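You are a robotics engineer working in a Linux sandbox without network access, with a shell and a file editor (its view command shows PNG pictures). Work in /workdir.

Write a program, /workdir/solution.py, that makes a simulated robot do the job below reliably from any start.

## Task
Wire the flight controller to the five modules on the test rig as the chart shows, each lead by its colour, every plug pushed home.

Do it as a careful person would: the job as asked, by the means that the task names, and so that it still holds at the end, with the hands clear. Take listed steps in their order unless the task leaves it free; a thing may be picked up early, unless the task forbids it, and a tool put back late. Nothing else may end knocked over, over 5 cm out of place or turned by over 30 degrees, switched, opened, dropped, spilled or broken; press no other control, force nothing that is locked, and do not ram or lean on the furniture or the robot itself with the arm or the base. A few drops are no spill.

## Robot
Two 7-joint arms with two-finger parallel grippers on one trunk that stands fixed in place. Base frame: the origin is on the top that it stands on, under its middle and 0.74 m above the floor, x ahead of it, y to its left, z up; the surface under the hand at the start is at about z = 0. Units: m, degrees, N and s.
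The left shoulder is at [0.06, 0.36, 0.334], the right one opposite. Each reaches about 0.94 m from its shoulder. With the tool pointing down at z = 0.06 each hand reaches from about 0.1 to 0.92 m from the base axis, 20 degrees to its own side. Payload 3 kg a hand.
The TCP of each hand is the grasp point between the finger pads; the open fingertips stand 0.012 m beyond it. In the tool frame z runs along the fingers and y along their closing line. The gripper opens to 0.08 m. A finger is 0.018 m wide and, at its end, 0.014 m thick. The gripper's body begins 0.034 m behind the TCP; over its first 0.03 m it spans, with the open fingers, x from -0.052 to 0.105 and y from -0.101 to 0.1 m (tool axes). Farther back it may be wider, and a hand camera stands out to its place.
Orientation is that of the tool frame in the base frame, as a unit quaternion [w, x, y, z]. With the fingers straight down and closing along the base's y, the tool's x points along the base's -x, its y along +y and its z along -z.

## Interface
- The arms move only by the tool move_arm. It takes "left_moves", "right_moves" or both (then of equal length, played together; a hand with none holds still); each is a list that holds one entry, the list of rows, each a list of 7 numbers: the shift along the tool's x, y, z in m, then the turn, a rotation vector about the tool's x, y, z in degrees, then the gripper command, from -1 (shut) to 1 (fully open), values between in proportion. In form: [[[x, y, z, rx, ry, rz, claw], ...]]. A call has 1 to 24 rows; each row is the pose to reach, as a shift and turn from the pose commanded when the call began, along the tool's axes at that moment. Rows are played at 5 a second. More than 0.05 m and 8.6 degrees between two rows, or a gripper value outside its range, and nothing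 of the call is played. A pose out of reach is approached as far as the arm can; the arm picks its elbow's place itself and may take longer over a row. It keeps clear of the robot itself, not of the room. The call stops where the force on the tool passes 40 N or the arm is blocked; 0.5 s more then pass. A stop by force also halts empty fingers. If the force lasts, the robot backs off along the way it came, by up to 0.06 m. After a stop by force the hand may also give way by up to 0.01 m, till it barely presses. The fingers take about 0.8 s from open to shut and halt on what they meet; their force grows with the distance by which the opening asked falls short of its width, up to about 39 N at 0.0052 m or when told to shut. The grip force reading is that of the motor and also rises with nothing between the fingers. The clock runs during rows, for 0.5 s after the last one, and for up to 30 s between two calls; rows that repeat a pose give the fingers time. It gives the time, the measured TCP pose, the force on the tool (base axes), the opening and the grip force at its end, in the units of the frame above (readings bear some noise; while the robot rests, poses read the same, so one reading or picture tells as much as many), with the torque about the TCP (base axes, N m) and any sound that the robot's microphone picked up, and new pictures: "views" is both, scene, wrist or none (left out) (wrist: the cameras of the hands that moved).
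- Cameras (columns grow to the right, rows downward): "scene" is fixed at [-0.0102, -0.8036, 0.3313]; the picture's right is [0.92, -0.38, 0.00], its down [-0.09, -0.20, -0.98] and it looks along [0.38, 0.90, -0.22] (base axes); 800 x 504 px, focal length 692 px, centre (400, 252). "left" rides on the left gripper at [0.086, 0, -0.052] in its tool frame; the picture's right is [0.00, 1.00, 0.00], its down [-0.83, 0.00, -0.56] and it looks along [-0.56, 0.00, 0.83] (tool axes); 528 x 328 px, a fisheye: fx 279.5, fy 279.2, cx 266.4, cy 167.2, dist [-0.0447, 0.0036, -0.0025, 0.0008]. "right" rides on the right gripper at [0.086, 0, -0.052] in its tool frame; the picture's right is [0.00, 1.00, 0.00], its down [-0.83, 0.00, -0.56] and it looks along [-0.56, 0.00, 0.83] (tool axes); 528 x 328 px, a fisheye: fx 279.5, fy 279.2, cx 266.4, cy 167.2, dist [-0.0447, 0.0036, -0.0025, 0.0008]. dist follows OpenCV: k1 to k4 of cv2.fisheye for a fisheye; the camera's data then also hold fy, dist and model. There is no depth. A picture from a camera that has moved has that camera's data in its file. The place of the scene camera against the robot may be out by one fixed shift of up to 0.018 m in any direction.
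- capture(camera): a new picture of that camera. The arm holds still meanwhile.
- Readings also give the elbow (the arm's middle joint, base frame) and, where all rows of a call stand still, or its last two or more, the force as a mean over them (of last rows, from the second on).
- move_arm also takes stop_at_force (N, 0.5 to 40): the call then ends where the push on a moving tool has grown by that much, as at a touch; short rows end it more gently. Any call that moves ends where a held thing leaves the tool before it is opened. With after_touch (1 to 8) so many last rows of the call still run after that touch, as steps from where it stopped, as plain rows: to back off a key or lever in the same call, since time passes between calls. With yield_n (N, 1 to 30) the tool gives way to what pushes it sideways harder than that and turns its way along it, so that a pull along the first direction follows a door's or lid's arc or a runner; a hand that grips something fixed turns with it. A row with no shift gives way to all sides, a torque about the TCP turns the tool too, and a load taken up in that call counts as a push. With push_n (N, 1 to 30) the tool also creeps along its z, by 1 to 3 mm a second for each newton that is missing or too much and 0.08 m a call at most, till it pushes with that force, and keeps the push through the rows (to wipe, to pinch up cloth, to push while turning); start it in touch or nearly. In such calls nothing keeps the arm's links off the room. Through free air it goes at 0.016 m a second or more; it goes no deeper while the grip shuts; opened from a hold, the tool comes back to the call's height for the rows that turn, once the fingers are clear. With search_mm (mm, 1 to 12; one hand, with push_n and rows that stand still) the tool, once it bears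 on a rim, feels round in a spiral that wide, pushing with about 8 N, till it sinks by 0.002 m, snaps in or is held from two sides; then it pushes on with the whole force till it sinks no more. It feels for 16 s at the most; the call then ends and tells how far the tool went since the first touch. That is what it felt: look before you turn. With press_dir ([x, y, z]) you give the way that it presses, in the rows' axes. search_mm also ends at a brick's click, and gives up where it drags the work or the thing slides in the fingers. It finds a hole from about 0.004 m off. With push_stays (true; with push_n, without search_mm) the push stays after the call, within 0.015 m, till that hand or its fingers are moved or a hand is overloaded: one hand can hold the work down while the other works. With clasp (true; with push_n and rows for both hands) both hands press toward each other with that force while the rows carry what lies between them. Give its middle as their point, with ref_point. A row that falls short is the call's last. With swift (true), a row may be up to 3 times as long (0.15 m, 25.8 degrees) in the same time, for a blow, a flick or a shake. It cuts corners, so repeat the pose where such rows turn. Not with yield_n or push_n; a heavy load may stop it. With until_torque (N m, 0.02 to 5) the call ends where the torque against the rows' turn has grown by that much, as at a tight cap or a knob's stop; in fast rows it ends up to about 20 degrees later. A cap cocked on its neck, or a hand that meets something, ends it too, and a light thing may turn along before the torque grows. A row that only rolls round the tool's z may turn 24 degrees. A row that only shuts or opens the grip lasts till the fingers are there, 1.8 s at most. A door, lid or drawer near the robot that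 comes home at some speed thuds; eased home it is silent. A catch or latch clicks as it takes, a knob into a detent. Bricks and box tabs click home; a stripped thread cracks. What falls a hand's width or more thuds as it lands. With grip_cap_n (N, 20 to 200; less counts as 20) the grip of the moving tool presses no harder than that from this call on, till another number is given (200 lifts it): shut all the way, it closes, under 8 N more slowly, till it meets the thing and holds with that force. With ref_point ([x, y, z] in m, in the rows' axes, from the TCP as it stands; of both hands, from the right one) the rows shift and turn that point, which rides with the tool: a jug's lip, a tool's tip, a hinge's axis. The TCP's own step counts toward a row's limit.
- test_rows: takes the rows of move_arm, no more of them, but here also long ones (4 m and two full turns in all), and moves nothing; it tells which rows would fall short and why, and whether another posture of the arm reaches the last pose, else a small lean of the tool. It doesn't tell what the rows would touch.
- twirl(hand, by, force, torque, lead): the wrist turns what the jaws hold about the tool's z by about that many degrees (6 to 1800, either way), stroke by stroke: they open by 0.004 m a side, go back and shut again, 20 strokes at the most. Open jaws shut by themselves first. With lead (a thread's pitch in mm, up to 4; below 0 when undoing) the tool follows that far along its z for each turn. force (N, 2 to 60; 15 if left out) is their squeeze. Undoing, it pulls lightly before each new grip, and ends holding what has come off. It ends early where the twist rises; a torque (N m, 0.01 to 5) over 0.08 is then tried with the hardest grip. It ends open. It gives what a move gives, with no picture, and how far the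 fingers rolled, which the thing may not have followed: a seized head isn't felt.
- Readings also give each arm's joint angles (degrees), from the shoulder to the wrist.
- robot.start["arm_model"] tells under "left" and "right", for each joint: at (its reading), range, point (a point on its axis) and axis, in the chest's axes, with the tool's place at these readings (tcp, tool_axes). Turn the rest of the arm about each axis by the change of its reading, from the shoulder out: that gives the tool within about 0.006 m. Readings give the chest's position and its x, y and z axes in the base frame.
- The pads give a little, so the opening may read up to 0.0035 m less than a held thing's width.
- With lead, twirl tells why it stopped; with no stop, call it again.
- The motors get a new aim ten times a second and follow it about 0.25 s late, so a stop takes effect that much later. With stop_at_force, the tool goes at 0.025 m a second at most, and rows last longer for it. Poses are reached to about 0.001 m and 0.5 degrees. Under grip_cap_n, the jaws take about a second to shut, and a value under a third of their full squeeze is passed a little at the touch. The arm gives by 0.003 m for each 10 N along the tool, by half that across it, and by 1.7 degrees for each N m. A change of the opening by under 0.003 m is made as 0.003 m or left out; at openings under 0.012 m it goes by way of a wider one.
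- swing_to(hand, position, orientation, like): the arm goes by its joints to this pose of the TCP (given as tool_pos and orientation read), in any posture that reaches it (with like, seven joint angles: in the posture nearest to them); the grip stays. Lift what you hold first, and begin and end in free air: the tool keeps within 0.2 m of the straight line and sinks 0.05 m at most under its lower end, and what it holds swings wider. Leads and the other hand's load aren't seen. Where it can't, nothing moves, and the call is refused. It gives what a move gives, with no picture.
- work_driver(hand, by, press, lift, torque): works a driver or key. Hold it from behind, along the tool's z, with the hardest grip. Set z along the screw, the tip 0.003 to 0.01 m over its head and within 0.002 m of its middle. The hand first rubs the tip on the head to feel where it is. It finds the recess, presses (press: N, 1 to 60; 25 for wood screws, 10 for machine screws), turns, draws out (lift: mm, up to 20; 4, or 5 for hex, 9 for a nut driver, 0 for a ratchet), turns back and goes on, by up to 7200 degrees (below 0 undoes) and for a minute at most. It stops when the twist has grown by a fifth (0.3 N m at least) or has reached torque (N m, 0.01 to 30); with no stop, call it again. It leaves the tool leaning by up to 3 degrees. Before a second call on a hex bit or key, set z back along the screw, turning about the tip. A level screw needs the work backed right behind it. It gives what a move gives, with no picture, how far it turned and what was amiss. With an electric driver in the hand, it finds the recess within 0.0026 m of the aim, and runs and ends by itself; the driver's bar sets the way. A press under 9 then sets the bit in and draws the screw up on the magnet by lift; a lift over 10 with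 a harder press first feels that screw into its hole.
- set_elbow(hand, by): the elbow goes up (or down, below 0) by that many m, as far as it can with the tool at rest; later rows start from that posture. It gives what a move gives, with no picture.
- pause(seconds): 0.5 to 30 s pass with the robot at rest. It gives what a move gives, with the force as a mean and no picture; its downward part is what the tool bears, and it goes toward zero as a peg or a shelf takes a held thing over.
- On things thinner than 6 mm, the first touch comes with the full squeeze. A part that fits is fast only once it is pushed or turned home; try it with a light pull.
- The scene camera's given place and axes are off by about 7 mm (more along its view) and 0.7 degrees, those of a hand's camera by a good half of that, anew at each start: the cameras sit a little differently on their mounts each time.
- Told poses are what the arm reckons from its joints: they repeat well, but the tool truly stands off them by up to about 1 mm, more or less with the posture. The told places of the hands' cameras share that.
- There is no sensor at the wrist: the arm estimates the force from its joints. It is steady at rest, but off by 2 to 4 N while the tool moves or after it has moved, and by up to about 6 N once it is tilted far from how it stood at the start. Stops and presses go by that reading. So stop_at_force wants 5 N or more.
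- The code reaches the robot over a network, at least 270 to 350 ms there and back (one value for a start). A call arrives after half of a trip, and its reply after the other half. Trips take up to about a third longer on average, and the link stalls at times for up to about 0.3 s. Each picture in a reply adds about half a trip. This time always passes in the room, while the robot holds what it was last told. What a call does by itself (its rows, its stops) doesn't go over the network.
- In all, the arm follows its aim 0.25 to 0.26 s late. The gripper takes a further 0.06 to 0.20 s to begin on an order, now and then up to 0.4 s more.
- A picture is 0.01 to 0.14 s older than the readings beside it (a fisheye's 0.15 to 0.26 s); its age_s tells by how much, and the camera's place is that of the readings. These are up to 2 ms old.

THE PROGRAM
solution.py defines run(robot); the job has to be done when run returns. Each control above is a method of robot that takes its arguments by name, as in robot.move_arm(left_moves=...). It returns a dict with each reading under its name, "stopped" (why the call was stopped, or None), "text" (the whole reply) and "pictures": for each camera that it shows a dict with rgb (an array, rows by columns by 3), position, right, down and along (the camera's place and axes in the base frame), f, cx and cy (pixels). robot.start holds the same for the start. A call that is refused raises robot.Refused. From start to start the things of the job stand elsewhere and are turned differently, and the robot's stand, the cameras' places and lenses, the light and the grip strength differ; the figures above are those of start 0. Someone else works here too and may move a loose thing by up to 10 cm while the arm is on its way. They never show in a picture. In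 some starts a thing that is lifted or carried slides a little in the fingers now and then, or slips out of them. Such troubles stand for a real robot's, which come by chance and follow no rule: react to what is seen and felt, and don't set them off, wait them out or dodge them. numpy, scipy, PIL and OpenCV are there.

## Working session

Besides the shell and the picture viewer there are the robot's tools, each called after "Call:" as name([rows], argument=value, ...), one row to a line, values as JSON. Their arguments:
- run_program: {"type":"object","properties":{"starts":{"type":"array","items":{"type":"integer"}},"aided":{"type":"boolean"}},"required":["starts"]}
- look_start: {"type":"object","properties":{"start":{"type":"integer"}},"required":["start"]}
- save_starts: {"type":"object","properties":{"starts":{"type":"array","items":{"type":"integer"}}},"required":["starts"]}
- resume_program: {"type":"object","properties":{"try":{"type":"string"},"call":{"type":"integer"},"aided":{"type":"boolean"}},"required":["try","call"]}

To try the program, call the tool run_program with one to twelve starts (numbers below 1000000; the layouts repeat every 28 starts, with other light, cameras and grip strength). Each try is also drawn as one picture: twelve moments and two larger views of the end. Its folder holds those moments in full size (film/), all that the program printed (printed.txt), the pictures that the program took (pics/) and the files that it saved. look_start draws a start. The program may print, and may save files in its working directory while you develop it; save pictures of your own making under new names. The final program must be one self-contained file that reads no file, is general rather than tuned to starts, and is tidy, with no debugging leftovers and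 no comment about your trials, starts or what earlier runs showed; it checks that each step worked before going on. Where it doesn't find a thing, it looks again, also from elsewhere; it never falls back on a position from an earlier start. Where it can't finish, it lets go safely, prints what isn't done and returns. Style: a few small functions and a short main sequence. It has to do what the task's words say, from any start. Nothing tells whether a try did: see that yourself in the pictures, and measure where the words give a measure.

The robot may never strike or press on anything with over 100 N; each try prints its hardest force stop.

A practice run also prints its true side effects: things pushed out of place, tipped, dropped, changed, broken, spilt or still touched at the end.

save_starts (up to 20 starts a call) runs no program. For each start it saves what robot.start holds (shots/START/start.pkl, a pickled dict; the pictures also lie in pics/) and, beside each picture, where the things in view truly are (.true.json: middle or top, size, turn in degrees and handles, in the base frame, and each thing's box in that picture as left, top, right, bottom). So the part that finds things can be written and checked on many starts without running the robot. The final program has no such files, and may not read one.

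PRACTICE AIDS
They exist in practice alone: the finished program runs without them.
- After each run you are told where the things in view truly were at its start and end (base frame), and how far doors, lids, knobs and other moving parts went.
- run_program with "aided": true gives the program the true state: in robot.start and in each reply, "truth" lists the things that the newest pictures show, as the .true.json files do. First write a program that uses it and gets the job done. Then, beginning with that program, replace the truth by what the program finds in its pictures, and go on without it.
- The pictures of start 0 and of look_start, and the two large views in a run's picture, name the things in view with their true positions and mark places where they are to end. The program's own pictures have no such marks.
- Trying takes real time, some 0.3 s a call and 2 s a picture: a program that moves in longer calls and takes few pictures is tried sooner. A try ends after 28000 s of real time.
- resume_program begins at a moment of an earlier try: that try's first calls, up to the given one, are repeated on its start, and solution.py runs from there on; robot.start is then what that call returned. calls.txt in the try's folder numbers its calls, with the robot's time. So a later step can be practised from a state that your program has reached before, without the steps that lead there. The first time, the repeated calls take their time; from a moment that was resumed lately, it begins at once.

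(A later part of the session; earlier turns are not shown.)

```bash
cd /workdir; wc -l dev/parts/*.py solution.py; cat dev/parts/a_base.py
```

```text
  145 dev/parts/a_base.py
  237 dev/parts/b_arms.py
   81 dev/parts/c_table.py
  286 dev/parts/d_hand.py
  167 dev/parts/e_plan.py
   50 dev/parts/z_dev.py
  966 solution.py
 1932 total
"""Wires the flight controller to the five modules on the test rig as the chart shows.

All places are in the rig's frame: x points into the sockets, whose faces lie at x = 0,
y to the left and z up from the table. Lengths are in metres, angles in degrees.
"""
from collections import Counter, namedtuple
from itertools import combinations, permutations, product

import cv2
import numpy as np
from scipy import ndimage
from scipy.optimize import least_squares
from scipy.spatial.transform import Rotation

SIDES = {"left": 1, "right": -1}
HUES = {"red": 2, "orange": 23, "yellow": 49, "green": 131, "blue": 222, "purple": 270}
LEADS = ("red", "yellow", "green", "blue", "white")

# The rig's sockets from left to right; tilt is how far the hand has to lean back there
# to pass under what stands on the module.
Socket = namedtuple("Socket", "name y tilt")
SOCKETS = (Socket("GPS module", 0.2705, 21), Socket("RADIO", 0.185, 6), Socket("CAM", 0.105, -4),
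           Socket("GPS", 0.065, -4), Socket("BAT", 0.025, -4), Socket("RX", -0.015, -4),
           Socket("VTX", -0.055, -4), Socket("CAMERA", -0.135, -4), Socket("VIDEO", -0.21, 16),
           Socket("POWER", -0.285, -4))
SOCKET_Z = 0.036
RIG_END = 0.33

# A plug's frame lies in the middle of its body, with x toward the metal tip.
HALF_LENGTH, HALF_WIDTH, HALF_HEIGHT = 0.013, 0.009, 0.007
TIP = 0.023
RELIEF_RADIUS = 0.0035
LEAD_LENGTH = 0.37


class Setback(Exception):
    """A step did not work; the job goes on from a new look at the table."""


# ---------------------------------------------------------------- geometry

def frame(position, rotation):
    result = np.eye(4)
    result[:3, :3], result[:3, 3] = rotation, position
    return result


def pose(position, yaw=0.0, pitch=0.0):
    return frame(position, Rotation.from_euler("ZY", [yaw, -pitch], degrees=True).as_matrix())


def tool(position, yaw=0.0, tilt=0.0):
    """Pose of a hand whose fingers point down, leaning ahead by tilt, its camera behind."""
    return pose(position, yaw, tilt) @ np.diag([-1.0, 1, -1, 1])


def moved(start, shift):
    return frame(start[:3, 3] + shift, start[:3, :3])


def apply(transform, points):
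    return np.asarray(points) @ transform[:3, :3].T + transform[:3, 3]


def row_between(start, goal):
    step = np.linalg.inv(start) @ goal
    return np.r_[step[:3, 3], Rotation.from_matrix(step[:3, :3]).as_rotvec(degrees=True)]


def grid(xs, ys, zs=(0.0,)):
    return np.array(list(product(xs, ys, zs)))


def ramp(value, low, high):
    return np.clip((value - low) / (high - low), 0, 1)


def maximise(score, start, spread, count=600, rounds=8):
    """Random search that narrows round the best row; score rates many rows at once."""
    random = np.random.default_rng(0)
    best, spread = np.array(start, float), np.array(spread, float)
    for _ in range(rounds):
        rows = np.vstack([best, best + random.uniform(-1, 1, (count, len(best))) * spread])
        scores = score(rows)
        best, spread = rows[scores.argmax()], spread * 0.6
    return best, scores.max()


# ---------------------------------------------------------------- pictures

class View:
    """A hand camera's picture, white-balanced on the table, and the place it was taken from."""

    def __init__(self, hand, picture):
        self.hand, self.lens, self.masks = hand, picture, {}
        axes = np.stack([picture["right"], picture["down"], picture["along"]], 1)
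        self.told = self.camera = frame(picture["position"], axes)
        rgb = picture["rgb"].astype(np.float32)
        self.rgb = rgb / np.median(rgb[20:200, 100:430].reshape(-1, 3), 0).clip(1)
        value = self.rgb.max(2)
        ground = ndimage.percentile_filter(value[2::4, 2::4], 58, 15)
        self.contrast = value / (cv2.resize(ground, value.shape[::-1]) + 0.01)

    def place(self, rig, mount):
        error = frame(mount[:3], Rotation.from_rotvec(mount[3:]).as_matrix())
        self.camera = np.linalg.inv(rig) @ self.told @ error
        return self

    def pixels(self, points):
        x, y, z = np.moveaxis(apply(np.linalg.inv(self.camera), points), -1, 0)
        radius = np.hypot(x, y) + 1e-12
        angle = np.arctan2(radius, z)
        scale = angle * np.polyval([*self.lens["dist"][::-1], 1], angle ** 2) / radius
        return np.stack([self.lens["cx"] + self.lens["f"] * scale * x,
                         self.lens["cy"] + self.lens["fy"] * scale * y], -1)

    def sample(self, image, points):
        u, v = np.moveaxis(self.pixels(points), -1, 0)
        return ndimage.map_coordinates(image, [v, u], order=1)

    def sees(self, points):
        """Whether the points are in the picture and not behind the open fingers."""
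        u, v = np.moveaxis(self.pixels(points), -1, 0)
        off = abs(u - self.lens["cx"])
        return (off < 225) & (v > 2) & (v < np.where(off < 65, 290, 220))

    def mask(self, colour):
        """How much each pixel looks like this colour, from 0 to 1."""
        if colour not in self.masks:
            hue, saturation, value = cv2.split(cv2.cvtColor(self.rgb, cv2.COLOR_RGB2HSV))
            if colour in HUES:
                off = abs((hue - HUES[colour] + 180) % 360 - 180)
                wide = 1.8 if colour in ("green", "blue") else 1
                mask = (ramp(off / wide, 17, 10) * ramp(saturation, 0.2, 0.4)
                        * ramp(value, 0.15, 0.3))
            elif colour == "white":
                mask = ramp(self.contrast, 1.12, 1.33) * ramp(saturation, 0.3, 0.18)
            elif colour == "pale":
                mask = ramp(value, 0.4, 0.65) * ramp(saturation, 0.35, 0.22)
            else:
                mask = ramp(self.contrast, 0.6, 0.35)
            self.masks[colour] = mask.astype(np.float32)
        return self.masks[colour]
```

```bash
cd /workdir; cat dev/parts/b_arms.py dev/parts/c_table.py
```

```text
# ---------------------------------------------------------------- arms

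class Arms:
    """Moves the hands in the rig's frame and keeps the newest readings."""

    def __init__(self, robot):
        self.robot, self.reading = robot, robot.start
        self.rig = np.eye(4)
        self.mounts = {hand: np.zeros(6) for hand in SIDES}
        self.openings = {hand: 0.08 for hand in SIDES}

    def at(self, hand):
        turn = Rotation.from_quat(np.roll(self.reading[hand + "_orientation"], -1))
        return np.linalg.inv(self.rig) @ frame(self.reading[hand + "_tool_pos"], turn.as_matrix())

    def force(self, hand):
        return self.reading[hand + "_ft_force"] @ self.rig[:3, :3]

    def width(self, hand):
        return self.reading[hand + "_grip_width"]

    def heard(self, sound):
        return any(line.startswith("heard") and sound in line
                   for line in self.reading["text"].splitlines())

    def moves(self, rows):
        return {hand + "_moves": [[[*map(float, row), self.openings[hand] / 0.04 - 1]
                                   for row in rows[hand]]] for hand in rows}

    def play(self, rows, views="none", **options):
        """Plays rows of shifts and turns; tells whether they ran to their end."""
        self.reading = self.robot.move_arm(**self.moves(rows), views=views, **options)
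        return not self.reading["stopped"]

    def move(self, goals, step=0.04, rest=0, **options):
        """Takes hands to their goals along straight lines; tells whether they got there."""
        for _ in range(6):
            ways = {hand: row_between(self.at(hand), goal) for hand, goal in goals.items()}
            count = int(max(max(np.linalg.norm(way[:3]) / step, np.linalg.norm(way[3:]) / 8)
                            for way in ways.values())) + 1
            shares = np.minimum(np.arange(1, count + rest + 1) / count, 1)[:24, None]
            if not self.play({hand: shares * way for hand, way in ways.items()}, **options):
                return False
            if shares[-1] == 1:
                break
        misses = [row_between(self.at(hand), goal) for hand, goal in goals.items()]
        return all(np.linalg.norm(m[:3]) < 0.012 and np.linalg.norm(m[3:]) < 3 for m in misses)

    def shift(self, hand, way, step=0.02, rest=0, **options):
        """Shifts the hand's commanded pose, whatever presses on it."""
        row = np.r_[way @ self.at(hand)[:3, :3], 0, 0, 0]
        count = int(np.linalg.norm(way) / step) + 1
        shares = np.minimum(np.arange(1, count + rest + 1) / count, 1)[:, None]
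        return self.play({hand: shares * row}, **options)

    def grip(self, hand, opening):
        self.openings[hand] = opening
        self.play({hand: np.zeros((4, 6))})

    def look(self, goals, **options):
        """Moves the hands, lets them settle and gives their cameras' views."""
        self.move(goals, rest=3, views="wrist", **options)
        return [View(hand, self.reading["pictures"][hand]).place(self.rig, self.mounts[hand])
                for hand in goals]

    def reaches(self, hand, poses):
        rows = [row_between(self.at(hand), goal) for goal in poses]
        return "every row is in reach" in self.robot.test_rows(**self.moves({hand: rows}))["text"]

    def aside(self, hand):
        return np.linalg.inv(self.rig) @ tool([0.3, 0.68 * SIDES[hand], 0.33])

    def take_turn(self, hand, y):
        """Brings one hand high above the table at y and the other out of its way."""
        goals = {other: self.aside(other) for other in SIDES}
        goals[hand] = tool([-0.06, y, 0.24])
        self.move(goals)
        for other in SIDES:
            self.raise_elbow(other)

    def raise_elbow(self, hand):
        """Keeps the arm from winding itself up over many moves."""
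        self.reading = self.robot.set_elbow(hand=hand, by=0.3)


# ---------------------------------------------------------------- the rig

def socket_place(index):
    return np.array([0, SOCKETS[index].y, SOCKET_Z])


def largest_patch(mask, least):
    patches, _ = ndimage.label(mask > 0.5)
    sizes = np.bincount(patches.ravel(), minlength=2)[1:]
    return patches == sizes.argmax() + 1 if sizes.max() >= least else None


def spot_module(views, colour):
    """Where on the table the module of this colour stands, roughly, or None."""
    x, y = np.meshgrid(np.arange(0.2, 0.6, 0.003), np.arange(-0.65, 0.65, 0.003))
    points = np.stack([x, y, np.full_like(x, 0.045)], -1)
    masks = [view.sample(view.mask(colour), points) * view.sees(points) for view in views]
    patch = largest_patch(max(masks, key=np.sum), 150)
    return None if patch is None else points[patch, :2].mean(0)


def find_rig(arms):
    """Places the rig roughly by its purple RADIO and orange POWER modules."""
    arms.move({hand: frame([*arms.at(hand)[:2, 3], 0.37], arms.at(hand)[:3, :3]) for hand in SIDES})
    radio, power = SOCKETS[1].y, SOCKETS[9].y
    for x, y in ((0.34, -0.05), (0.36, 0.03), (0.36, -0.14), (0.26, -0.05), (0.42, -0.05)):
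        views = arms.look({"left": tool([x, y + radio, 0.3]), "right": tool([x, y + power, 0.3])})
        purple, orange = spot_module(views, "purple"), spot_module(views, "orange")
        if purple is None or orange is None:
            continue
        span = purple - orange
        if abs(np.linalg.norm(span) - (radio - power)) < 0.03:
            middle = pose([*(purple + orange) / 2, 0], np.degrees(np.arctan2(-span[0], span[1])))
            arms.rig = middle @ pose([-0.018, -(radio + power) / 2, 0])
            note("rough", views=views, place=arms.rig[:2, 3], x=x, y=y)  # DEV
            return
    raise Setback("the rig was not found")


def find_socket(view, place, reach):
    """Where a socket's hole and bright rim show on the rig's face, near place, or None."""
    cell = 0.00025
    u, v = view.pixels(place)
    scale = np.linalg.norm(view.pixels(place + cell * np.eye(3)[1:]) - (u, v), axis=1)
    if not (15 < u < 513 and 8 < v < 318) or scale.min() < 0.17:
        return None
    extra = round(reach / cell)
    y, z = np.meshgrid(np.arange(-44 - extra, 45 + extra) * cell,
                       np.arange(-28 - extra, 29 + extra) * cell)
    face = view.sample(view.rgb.mean(2), place + np.stack([0 * y, y, z], -1))
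    outside = np.maximum(abs(y) - 0.0064, abs(z) - 0.00265)[extra:-extra, extra:-extra]
    rim, wall = (ramp(outside - edge, -cell / 2, cell / 2) for edge in (0, 0.0009))
    patterns = [ndimage.gaussian_filter(rim + (shade - 1) * wall, 0.75 / scale[::-1])
                for shade in (0, 0.25, 0.5, 1)]
    match = np.max([cv2.matchTemplate(face, pattern.astype(np.float32), cv2.TM_CCOEFF_NORMED)
                    for pattern in patterns], 0)
    j, i = np.unravel_index(match.argmax(), match.shape)
    if match[j, i] < 0.75 or min(i, j) == 0 or max(i, j) == 2 * extra:
        return None
    peaks = [(a - c) / (2 * (a - 2 * b + c)) for a, b, c in (match[j, i - 1:i + 2], match[j - 1:j + 2, i])]
    return place + np.array([0, i + peaks[0] - extra, j + peaks[1] - extra]) * cell


def fit_rig(arms, views, reaches):
    """Fits the rig's place and the way each camera sits on its hand to views of the sockets."""
    rough = arms.rig

    def adopt(values):
        arms.rig = rough @ pose([values[0], values[1], 0], np.degrees(values[2]))
        arms.mounts = dict(zip(SIDES, values[3:].reshape(2, 6)))
        for view in views:
            view.place(arms.rig, arms.mounts[view.hand])

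    def misses(values):
        adopt(values)
        pixels = [view.pixels(place) - pixel for view, place, pixel in sightings]
        return np.r_[np.ravel(pixels), values[3:] * np.tile(np.repeat([75, 43], 3), 2)]

    values = np.concatenate([np.zeros(3), *arms.mounts.values()])
    for reach in reaches:
        adopt(values)
        sightings = [(view, place, view.pixels(found))
                     for view, place in product(views, map(socket_place, range(len(SOCKETS))))
                     if (found := find_socket(view, place, reach)) is not None]
        values = least_squares(misses, values, loss="soft_l1", f_scale=0.5, x_scale=0.001).x
    good = np.linalg.norm(misses(values)[:-12].reshape(-1, 2), axis=1) < 1.5
    counts = Counter(sighting[0].hand for sighting, fits in zip(sightings, good) if fits)
    note("calibrated", values=values * 1000, counts=counts, total=len(good), rig=arms.rig, mounts=arms.mounts, views=views)  # DEV
    if counts[views[-1].hand] < 10:
        raise Setback("the sockets were not found")


def calibrate(arms):
    """Each hand views the sockets from afar and then from as near as a plug will be held."""
    views = []
    for hand, side in SIDES.items():
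        arms.take_turn(hand, 0)
        for x, y, z, yaw, tilt in ((-0.075, 0.03, 0.2, 0, -10), (-0.13, 0.2, 0.1, -35, 10),
                                   (-0.065, 0.22, 0.09, 0, 20), (-0.13, 0, 0.1, 35, 10),
                                   (-0.15, 0, 0.12, 0, 25), (-0.07, 0.02, 0.09, 0, 15)):
            views += arms.look({hand: tool([x, -side * y, z], -side * yaw, tilt)})
        fit_rig(arms, views, (0.018, 0.008, 0.003))
        for index, tilt in ((4, 22), (4 + side, 12), (4 + 2 * side, 22)):
            place = socket_place(index) + [-0.022, 0, 0.008]
            views += arms.look({hand: tool(place, 0, tilt)}, step=0.02)
        fit_rig(arms, views, (0.003,))
        arms.move({hand: tool([-0.06, 0, 0.1], 0, 15)})
        arms.move({hand: tool([-0.06, 0, 0.24])})


# ---------------------------------------------------------------- the chart

def chart_colours(view):
    """The colours of the ten lines under the chart's boxes, from left to right, or None."""
    def on_chart(y, up):
        return np.stack([0.11 + 0.585 * up, y, 0.81 * up], -1)

    y, up = np.meshgrid(np.arange(-0.32, 0.32, 0.001), np.arange(0.14, 0.34, 0.001))
    feet = []
    for colour in ("purple", "orange"):
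        box = largest_patch(view.sample(view.mask(colour), on_chart(y, up)), 400)
        if box is None:
            return None
        feet.append([y[box].mean(), np.percentile(up[box], 2)])
    share, below = np.meshgrid(np.arange(-0.23, 1.07, 0.002), np.linspace(0.007, 0.013, 7))
    line = feet[0] + share[..., None] * np.subtract(feet[1], feet[0])
    strip = on_chart(line[..., 0], line[..., 1] - below)
    shade = view.sample(view.rgb.min(2), strip).mean(0)
    ink = shade < 0.88 * ndimage.percentile_filter(shade, 80, 61)
    lines, _ = ndimage.label(ndimage.binary_closing(ink, np.ones(13)))
    colours = []
    for part, in ndimage.find_objects(lines):
        shares = {c: view.sample(view.mask(c), strip[:, part]).mean() for c in LEADS if c in HUES}
        colours.append(max(shares, key=shares.get) if max(shares.values()) > 0.2 else "white")
    note("chart", colours=colours, views=[view])  # DEV
    if sorted(colours[2:7]) == sorted(colours[:2] + colours[7:]) == sorted(LEADS):
        return colours
    return None


def read_chart(arms):
    """The colour of the lead that the chart shows for each socket."""
    for hand, y, z in (("right", 0, 0.32), ("right", -0.04, 0.3), ("left", 0, 0.32),
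                       ("left", 0.05, 0.3), ("right", 0.08, 0.35), ("left", -0.08, 0.35)):
        arms.take_turn(hand, y)
        wiring = chart_colours(*arms.look({hand: tool([0.02, y, z], 0, 26)}))
        arms.move({hand: tool([-0.06, y, 0.26])})
        if wiring:
            return wiring
    raise Setback("the chart could not be read")


# ---------------------------------------------------------------- plugs on the table

Plug = namedtuple("Plug", "colour x y heading score z", defaults=(0.0, HALF_HEIGHT))

BODY = grid(np.linspace(-0.0115, 0.0115, 9), np.linspace(-0.0075, 0.0075, 6))
AROUND = np.vstack([grid(np.linspace(-0.012, 0.012, 9), (-0.0115, 0.0115)),
                    grid((-0.0155, 0.0155), (-0.008, -0.0065, 0.0065, 0.008))])
RELIEF = grid((-0.0155, -0.017, -0.0185), (-0.001, 0.001))
CORD = grid((-0.024, -0.027, -0.030), (-0.001, 0.001))


def laid(rows, points):
    """The points of a plug's frame on the table, for each row of x, y and heading."""
    rows = np.atleast_2d(rows)
    turned = np.exp(1j * np.radians(rows[:, 2:])) * (points[:, 0] + 1j * points[:, 1])
    return np.stack([rows[:, :1] + turned.real, rows[:, 1:2] + turned.imag], -1)


class Table:
    """A map of the colours on the table, put together from views that look down."""

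    def __init__(self, views, low, high, cell):
        self.low, self.cell = np.array(low), cell
        x, y = np.meshgrid(*(np.arange(a, b, cell) for a, b in zip(low, high)), indexing="ij")
        points = np.stack([x, y, np.full_like(x, HALF_HEIGHT)], -1)
        distance = np.array([np.where(view.sees(points), abs(y - view.camera[1, 3]), np.inf)
                             for view in views])
        open_table = np.isfinite(distance.min(0)) & ((x < -0.012) | (abs(y) > RIG_END + 0.03))
        nearest = distance.argmin(0)
        self.maps = {colour: open_table * np.choose(
            nearest, [view.sample(view.mask(colour), points) for view in views])
            for colour in (*LEADS, "black")}

    def read(self, colour, places):
        cells = np.moveaxis((places - self.low) / self.cell, -1, 0)
        return ndimage.map_coordinates(self.maps[colour], cells, order=1)

    def likeness(self, colour, rows):
        def share(name, points):
            return self.read(name, laid(rows, points)).mean(1)
        return (share(colour, BODY) - 0.7 * share(colour, AROUND)
                + 0.25 * share("black", RELIEF) + 0.15 * share(colour, CORD))

    def plugs(self, colour):
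        """The loose plugs of a colour, the clearest first."""
        filled = ndimage.uniform_filter(self.maps[colour], round(0.018 / self.cell))
        found = []
        for _ in range(5):
            peak = np.unravel_index(filled.argmax(), filled.shape)
            if filled[peak] < 0.5:
                break
            start = [*(self.low + np.array(peak) * self.cell), 0]
            fits = [maximise(lambda rows: self.likeness(colour, rows), np.add(start, [0, 0, turn]),
                             [0.008, 0.008, 50], 200) for turn in (0, 90, 180, -90)]
            (x, y, heading), score = max(fits, key=lambda fit: fit[1])
            if score > 0.6 and all(np.hypot(x - p.x, y - p.y) > 0.015 for p in found):
                found.append(Plug(colour, x, y, (heading + 180) % 360 - 180, score))
            cv2.circle(filled, (int(peak[1]), int(peak[0])), round(0.016 / self.cell), 0, -1)
        return sorted(found, key=lambda plug: -plug.score)

    def clutter(self, plug, points, colours=LEADS):
        """The share of these points of the plug's frame that leads lie on."""
        places = laid(plug[1:4], points)
        return np.max([self.read(colour, places) for colour in colours], 0).mean()

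    def cord(self, plug):
        """Places along the cord behind a plug, 4 mm apart, headed toward the plug."""
        ahead = grid(np.arange(-0.016, 0, 0.004), (-0.001, 0, 0.001))
        turns = np.arange(-20, 21, 4)
        row, trail = np.r_[laid(plug[1:4], grid((-0.018,), (0,)))[0, 0], plug.heading], []
        for _ in range(20):
            rows = row + np.outer(turns, [0, 0, 1])
            scores = self.read(plug.colour, laid(rows, ahead)).mean(1) - 0.003 * abs(turns)
            if scores.max() < 0.15:
                break
            row = rows[scores.argmax()]
            row[:2] = laid(row, grid((-0.004,), (0,)))[0, 0]
            trail.append(Plug(plug.colour, *row))
        return trail
```

```bash
cd /workdir; cat dev/parts/d_hand.py
```

```text
# ---------------------------------------------------------------- picking up and laying down

Grasp = namedtuple("Grasp", "hand tilt turn")

HAND_OUTLINE = np.vstack([grid((-0.052,), np.linspace(-0.04, 0.04, 5), (-0.034, -0.1)),
                          grid((-0.042, 0.042), (-0.07, 0.07), (-0.034, -0.1)),
                          grid((-0.033, 0.033), (-0.1, 0.1), (-0.034, -0.1)),
                          grid((0.105,), (-0.03, 0.03), (-0.05,)),
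                          grid((-0.009, 0.009), (-0.032, 0.032), (0.012,))])
FINGER = grid(np.linspace(-0.012, 0.008, 11), np.linspace(0.013, 0.028, 8))
CARRY_Z = 0.075


def grasp_pose(plug, grasp, gap=0.0015, along=0.0):
    """The hand's pose round a plug, with the fingertips this far above its underside."""
    sin, cos = np.sin(np.radians(grasp.tilt)), np.cos(np.radians(grasp.tilt))
    place = [along - 0.003 - 0.012 * sin, 0, 0.012 * cos + 0.009 * abs(sin) + gap - HALF_HEIGHT]
    return pose([plug.x, plug.y, plug.z], plug.heading + grasp.turn) @ tool(place, 0, grasp.tilt)


def clear_of_rig(hand_pose, seated):
    """Whether the hand keeps off the modules and its fingers off the plugs in these sockets."""
    x, y, z = apply(hand_pose, HAND_OUTLINE).T
    on_rig = (abs(y) < RIG_END + 0.01) & (x > np.where(z > 0.065, 0.003, -0.005)) & (z < 0.15)
    x, y, _ = apply(hand_pose, grid((-0.009, 0.009), np.linspace(-0.03, 0.03, 7), (0.006,))).T
    return not on_rig.any() and not any(((x > -0.03) & (abs(y - SOCKETS[index].y) < 0.012)).any()
                                        for index in seated)


def crowding(table, plug, along=0.0, inward=0.0):
    """How much of the place for each finger is taken by leads."""
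    return np.array([table.clutter(plug, (FINGER + [along, -inward, 0]) * [1, side, 1])
                     for side in (1, -1)])


def covered(table, plug):
    return table.clutter(plug, BODY * 0.9, [c for c in LEADS if c != plug.colour]) > 0.04


def look_closely(arms, hand, plug):
    """Finds the plug again from right above it."""
    view, = arms.look({hand: tool([min(plug.x + 0.05, 0.0), plug.y, 0.15], 0, -22)})
    table = Table([view], (plug.x - 0.11, plug.y - 0.11), (plug.x + 0.11, plug.y + 0.11), 0.0008)
    near = [p for p in table.plugs(plug.colour) if np.hypot(p.x - plug.x, p.y - plug.y) < 0.012]
    note("close", table=table, plugs=near, plug=plug, views=[view])  # DEV
    if not near:
        raise Setback(f"the {plug.colour} plug is no longer where it was")
    return near[0], table


def close_on(arms, hand, down, goal, opening):
    """Comes down with the fingers so far open, slides along to the goal and shuts them."""
    arms.openings[hand] = opening
    there = (arms.move({hand: frame([*down[:2, 3], 0.16], down[:3, :3])})
             and arms.move({hand: frame([*down[:2, 3], 0.065], down[:3, :3])}, step=0.025, rest=1)
             and arms.move({hand: moved(down, [0, 0, 0.01])}, stop_at_force=12)
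             and arms.move({hand: down}, step=0.003, stop_at_force=12)
             and (down is goal or arms.move({hand: goal}, step=0.004, stop_at_force=12)))
    if not there:
        raise Setback("something was in the way of the fingers")
    arms.grip(hand, 0)


def holds_plug(arms, hand):
    return abs(arms.width(hand) - 0.0172) < 0.0013


def pick(arms, plug, grasp, table, seated):
    """Grips the plug by its sides, pushing aside a lead that lies on it; gives its frame in the hand."""
    crowded = crowding(table, plug).max() > 0.02
    gap, entry = 0.005 if crowded else 0.0015, 0.0
    down = goal = grasp_pose(plug, grasp, gap)
    if covered(table, plug):
        entries = [along for along in np.arange(-0.045, 0.04, 0.005)
                   if clear_of_rig(grasp_pose(plug, grasp, gap, along), seated)]
        entry = min(entries, key=lambda a: crowding(table, plug, a).sum() + abs(a), default=0.0)
        down = grasp_pose(plug, grasp, gap, entry)
    note("pick", grasp=grasp, gap=gap, entry=round(entry, 3), crowd=crowding(table, plug).round(2))  # DEV
    close_on(arms, grasp.hand, down, goal, (0.025 if crowded else 0.03) + 0.0005 * abs(grasp.turn))
    note("gripped", width=arms.width(grasp.hand), hand=grasp.hand, plug=plug, grasp=grasp)  # DEV
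    if not holds_plug(arms, grasp.hand):
        raise Setback(f"the fingers did not close on the {plug.colour} plug's sides")
    lying = pose([plug.x, plug.y, plug.z], plug.heading + grasp.turn)
    held = np.linalg.inv(arms.at(grasp.hand)) @ lying
    held[1, 3] = 0
    if entry < -0.004:
        arms.shift(grasp.hand, lying[:3, :3] @ [-0.03, 0, 0.002], step=0.005)
    return held


def carry_path(start, goal, lane=False):
    """Up, away from the rig for turning, behind the other leads if asked, and over the goal."""
    x, y = start[:2, 3]
    path = [frame([x, y, CARRY_Z], start[:3, :3])]
    if abs(start[0, 1]) > 0.2 or x > -0.055:
        path.append(frame([min(x, -0.12), y, CARRY_Z], start[:3, :3]))
    if lane:
        path += [frame([-0.17, y + share * (goal[1, 3] - y), CARRY_Z], goal[:3, :3])
                 for share in (0.3, 0.95)]
    return path + [frame([min(goal[0, 3], -0.055), goal[1, 3], CARRY_Z], goal[:3, :3])]


def carry(arms, hand, path):
    width = arms.width(hand)
    for goal in path:
        there = arms.move({hand: goal}, stop_at_force=12)
        if arms.width(hand) < width - 0.002:
            raise Setback("the lead slipped out of the fingers")
        if not there:
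            raise Setback("the lead held the hand back")


def free_spot(arms, hand, table, plug, anchor):
    """A clear place for the plug, well off the rig and within its lead's length of the anchor."""
    others = [colour for colour in LEADS if colour != plug.colour]
    room = grid(np.linspace(-0.03, 0.03, 13), np.linspace(-0.035, 0.035, 15))
    base = apply(np.linalg.inv(arms.rig), [0.06, 0.36 * SIDES[hand], 0])

    def cost(spot):
        span = np.hypot(spot.x - anchor[0], spot.y - anchor[1])
        stretch = np.hypot(spot.x - base[0], spot.y - base[1])
        return (10 * table.clutter(spot, room, others) + 10 * max(span - 0.26, 0.1 - span, 0)
                + 10 * max(stretch - 0.75, 0.36 - stretch, 0) + 0.5 * abs(spot.y)
                + 2 * np.hypot(spot.x - plug.x, spot.y - plug.y))

    return min((Plug(plug.colour, x, plug.y + y, np.clip(plug.heading / 2, -35, 35)) for x, y, _ in
                grid(np.arange(-0.2, -0.095, 0.01), np.arange(-0.15, 0.155, 0.015))), key=cost)


def lay_down(arms, hand, goal):
    carry(arms, hand, carry_path(arms.at(hand), goal))
    arms.move({hand: moved(goal, [0, 0, 0.015])}, stop_at_force=8)
    arms.move({hand: goal}, step=0.002, stop_at_force=7)


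def let_go(arms, hand):
    """Opens the fingers, lower down if they still hold a lead in the air, and raises the hand."""
    if arms.openings[hand] == 0:
        here = arms.at(hand)
        if arms.width(hand) > 0.002 and here[2, 3] > 0.055:
            arms.move({hand: frame([min(here[0, 3], -0.055), here[1, 3], 0.022], here[:3, :3])},
                      step=0.003, stop_at_force=8)
        arms.grip(hand, min(arms.width(hand) + 0.008, 0.08))
    arms.move({hand: moved(arms.at(hand), [-0.008, 0, 0.035])}, step=0.008)
    here = arms.at(hand)
    arms.move({hand: frame([min(here[0, 3], -0.06), here[1, 3], 0.2], here[:3, :3])})
    arms.raise_elbow(hand)


def tow(arms, hand, plug, table, seated, spot):
    """Pulls a plug that cannot be gripped where it lies to a clear spot, by its cord."""
    others = [colour for colour in LEADS if colour != plug.colour]
    holds = []
    for (count, place), turn, tilt in product(enumerate(table.cord(plug)), (0, 20, -20, 40, -40), (0, 15)):
        place = place._replace(heading=place.heading + turn)
        goal = grasp_pose(place, Grasp(hand, tilt, 0), 0.0007, 0.003)
        if count > 0 and clear_of_rig(goal, seated):
            cost = (4 * crowding(table, place, 0.002, 0.007).sum() + 0.02 * count + 0.005 * abs(turn)
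                    + 4 * table.clutter(place, grid(np.linspace(-0.01, 0.01, 9), (-0.003, 0, 0.003)), others)
                    + 0.005 * tilt)
            end = grasp_pose(spot, Grasp(hand, tilt, 0), 0.004, -0.022 - 0.004 * count)
            holds.append((cost, place, goal, end))
    for cost, place, goal, end in sorted(holds, key=lambda hold: hold[0])[:8]:
        out = pose([place.x, place.y, 0], place.heading)[:3, :3] @ [-0.04, 0, 0.004]
        out[0] = min(out[0], -0.01)
        if arms.reaches(hand, [moved(goal, [0, 0, 0.15]), goal, *carry_path(moved(goal, out), end), end]):
            note("tow", place=place, cost=cost, spot=spot, hand=hand)  # DEV
            close_on(arms, hand, goal, goal, 0.014)
            note("pinched", width=arms.width(hand))  # DEV
            if not 0.001 < arms.width(hand) < 0.0065:
                raise Setback(f"the fingers did not close on the {plug.colour} cord")
            carry(arms, hand, [moved(goal, out)])
            return lay_down(arms, hand, end)
    raise Setback(f"the {plug.colour} cord offers no hold")


# ---------------------------------------------------------------- pushing a plug in

def fit_held(view, colour, expected):
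    """A held plug's frame, from its black sleeve and its far top edge, or None."""
    mask = view.mask("pale" if colour == "white" else colour)
    value = view.rgb.max(2)
    arc = np.radians(np.linspace(-10, 190, 15))
    ring = np.stack([0 * arc, np.cos(arc), np.sin(arc)], 1)
    backs = grid((-HALF_LENGTH,), np.arange(-0.003, 0.003, 0.00015), np.arange(-0.009, 0.009, 0.00015))

    def round_sleeve(image, radius):
        return view.sample(image, apply(expected, backs[:, None] + ring * (RELIEF_RADIUS + radius)))

    inside, outside = round_sleeve(value, -0.0005), round_sleeve(value, 0.0005)
    darkness = 1 - round_sleeve(value, -0.0009).mean(1) / (round_sleeve(value, 0.0012).mean(1) + 0.01)
    sleeves = (outside - inside).mean(1) * ramp(darkness, 0, 0.6) * round_sleeve(mask, 0.0015).mean(1)
    back = backs[sleeves.argmax()]

    plugs = [expected @ pose(back, 0, pitch) @ pose([HALF_LENGTH, 0, 0]) for pitch in np.arange(-24, 24, 0.2)]
    edge = grid((HALF_LENGTH,), np.linspace(-0.005, 0.005, 9), HALF_HEIGHT + np.array([-12, -4, 4, 12]) / 1e4)
    places = np.array([apply(plug, edge) for plug in plugs]).reshape(-1, 9, 4, 3)
    steps = [np.diff(view.sample(np.ascontiguousarray(channel), places[:, :, 1:3]))[..., 0].mean(1)
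             for channel in cv2.split(view.rgb)]
    below, _, _, above = view.sample(mask, places).mean(1).T
    edges = np.linalg.norm(steps, axis=0) * below * (1 - above) ** 2
    note("held", back=back[1:] * 1000, pitch=edges.argmax() * 0.2 - 24, dark=darkness[sleeves.argmax()], sleeve=sleeves.max(), edge=edges.max(), views=[view], colour=colour, expected=expected)  # DEV
    if darkness[sleeves.argmax()] < 0.3 or edges.max() < 0.03:
        return None
    return plugs[edges.argmax()]


def holding(held, place):
    """The hand's pose that puts the plug level with its tip at place."""
    return pose(np.subtract(place, [TIP, 0, 0])) @ np.linalg.inv(held)


def lean(held):
    return np.degrees(np.arcsin(held[2, 0]))


def sight(arms, hand, colour, index, held):
    """Sees plug and socket in one picture; gives the plug's frame in the hand and the hole."""
    seen = None
    for drop in (0.001, 0.003, -0.001):
        low = socket_place(index) - [0.017, 0, 0.00044 * lean(held) + drop]
        view, = arms.look({hand: holding(held, low)}, step=0.008)
        if not holds_plug(arms, hand):
            raise Setback("the plug slipped out of the fingers")
        seen = fit_held(view, colour, arms.at(hand) @ held)
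        hole = find_socket(view, socket_place(index), 0.004)
        note("sight", hole=None if hole is None else (hole - socket_place(index)) * 1000, hand=hand, seen=seen)  # DEV
        if seen is not None:
            held = np.linalg.inv(arms.at(hand)) @ seen
            if not SOCKETS[index].tilt <= lean(held) < 36:
                raise Setback(f"the {colour} plug has turned in the fingers")
            if hole is not None:
                return held, hole
    return held, socket_place(index)


def feel(arms, hand, index, held):
    """Touches the wall under the socket with the tip, to learn how far it stands out."""
    wall = socket_place(index) - [0, 0, 0.011]
    arms.move({hand: holding(held, wall - [0.014, 0, 0])}, step=0.005)
    touched = not arms.shift(hand, [0.023, 0, 0], step=0.001, stop_at_force=6)
    depth = apply(arms.at(hand) @ held, [TIP, 0, 0])[0]
    note("feel", touched=touched, depth=depth * 1000)  # DEV
    arms.shift(hand, [-0.012, 0, 0], step=0.004)
    if not touched or depth > 0.006:
        raise Setback("the plug has slid back in the fingers")
    return held @ pose([-depth, 0, 0])


def push(arms, hand, held, hole):
    """Lines the plug up and pushes it in step by step; tells whether it snapped home."""
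    before = holding(held, hole - [0.003, 0, 0])
    arms.move({hand: holding(held, hole - [0.009, 0, 0])}, step=0.005)
    for _ in range(2):
        arms.move({hand: before}, step=0.003, rest=1)
        if np.linalg.norm((arms.at(hand) - before)[1:3, 3]) < 0.0004:
            break
    free = arms.force(hand)
    for step in (0.006, *[0.0025] * 12):
        arms.shift(hand, [step, 0, 0], step=0.001)
        depth = apply(arms.at(hand) @ held, [TIP, 0, 0])[0]
        force = free[0] - arms.force(hand)[0]
        note("push", depth=depth * 1000, force=arms.force(hand) - free, off=(arms.at(hand) - before)[1:3, 3] * 1000, snap=arms.heard("snap"))  # DEV
        if arms.heard("snap"):
            arms.shift(hand, [0.001, 0, 0])
            return True
        if force > 34 or arms.reading["stopped"] or (force > 17 and depth < 0.002):
            break
    return False


def plug_in(arms, hand, colour, index, held):
    for attempt, nudge in enumerate(((0, 0), (0, 0), (0, -1), (0, 1), (1, 0), (-1, 0))):
        seen, hole = sight(arms, hand, colour, index, held)
        if attempt or abs(apply(np.linalg.inv(held) @ seen, [TIP, 0, 0])[2]) > 0.002:
            seen, hole = sight(arms, hand, colour, index, feel(arms, hand, index, seen))
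        held = seen
        home = push(arms, hand, held, hole + np.array([0, *nudge]) * 0.0013)
        arms.shift(hand, [arms.force(hand)[0] * 0.0003, 0, 0], step=0.003)
        if home:
            arms.grip(hand, 0.025)
            return
        arms.shift(hand, [-0.018, 0, 0], step=0.003)
    raise Setback(f"the {colour} plug did not go into {SOCKETS[index].name}")
```

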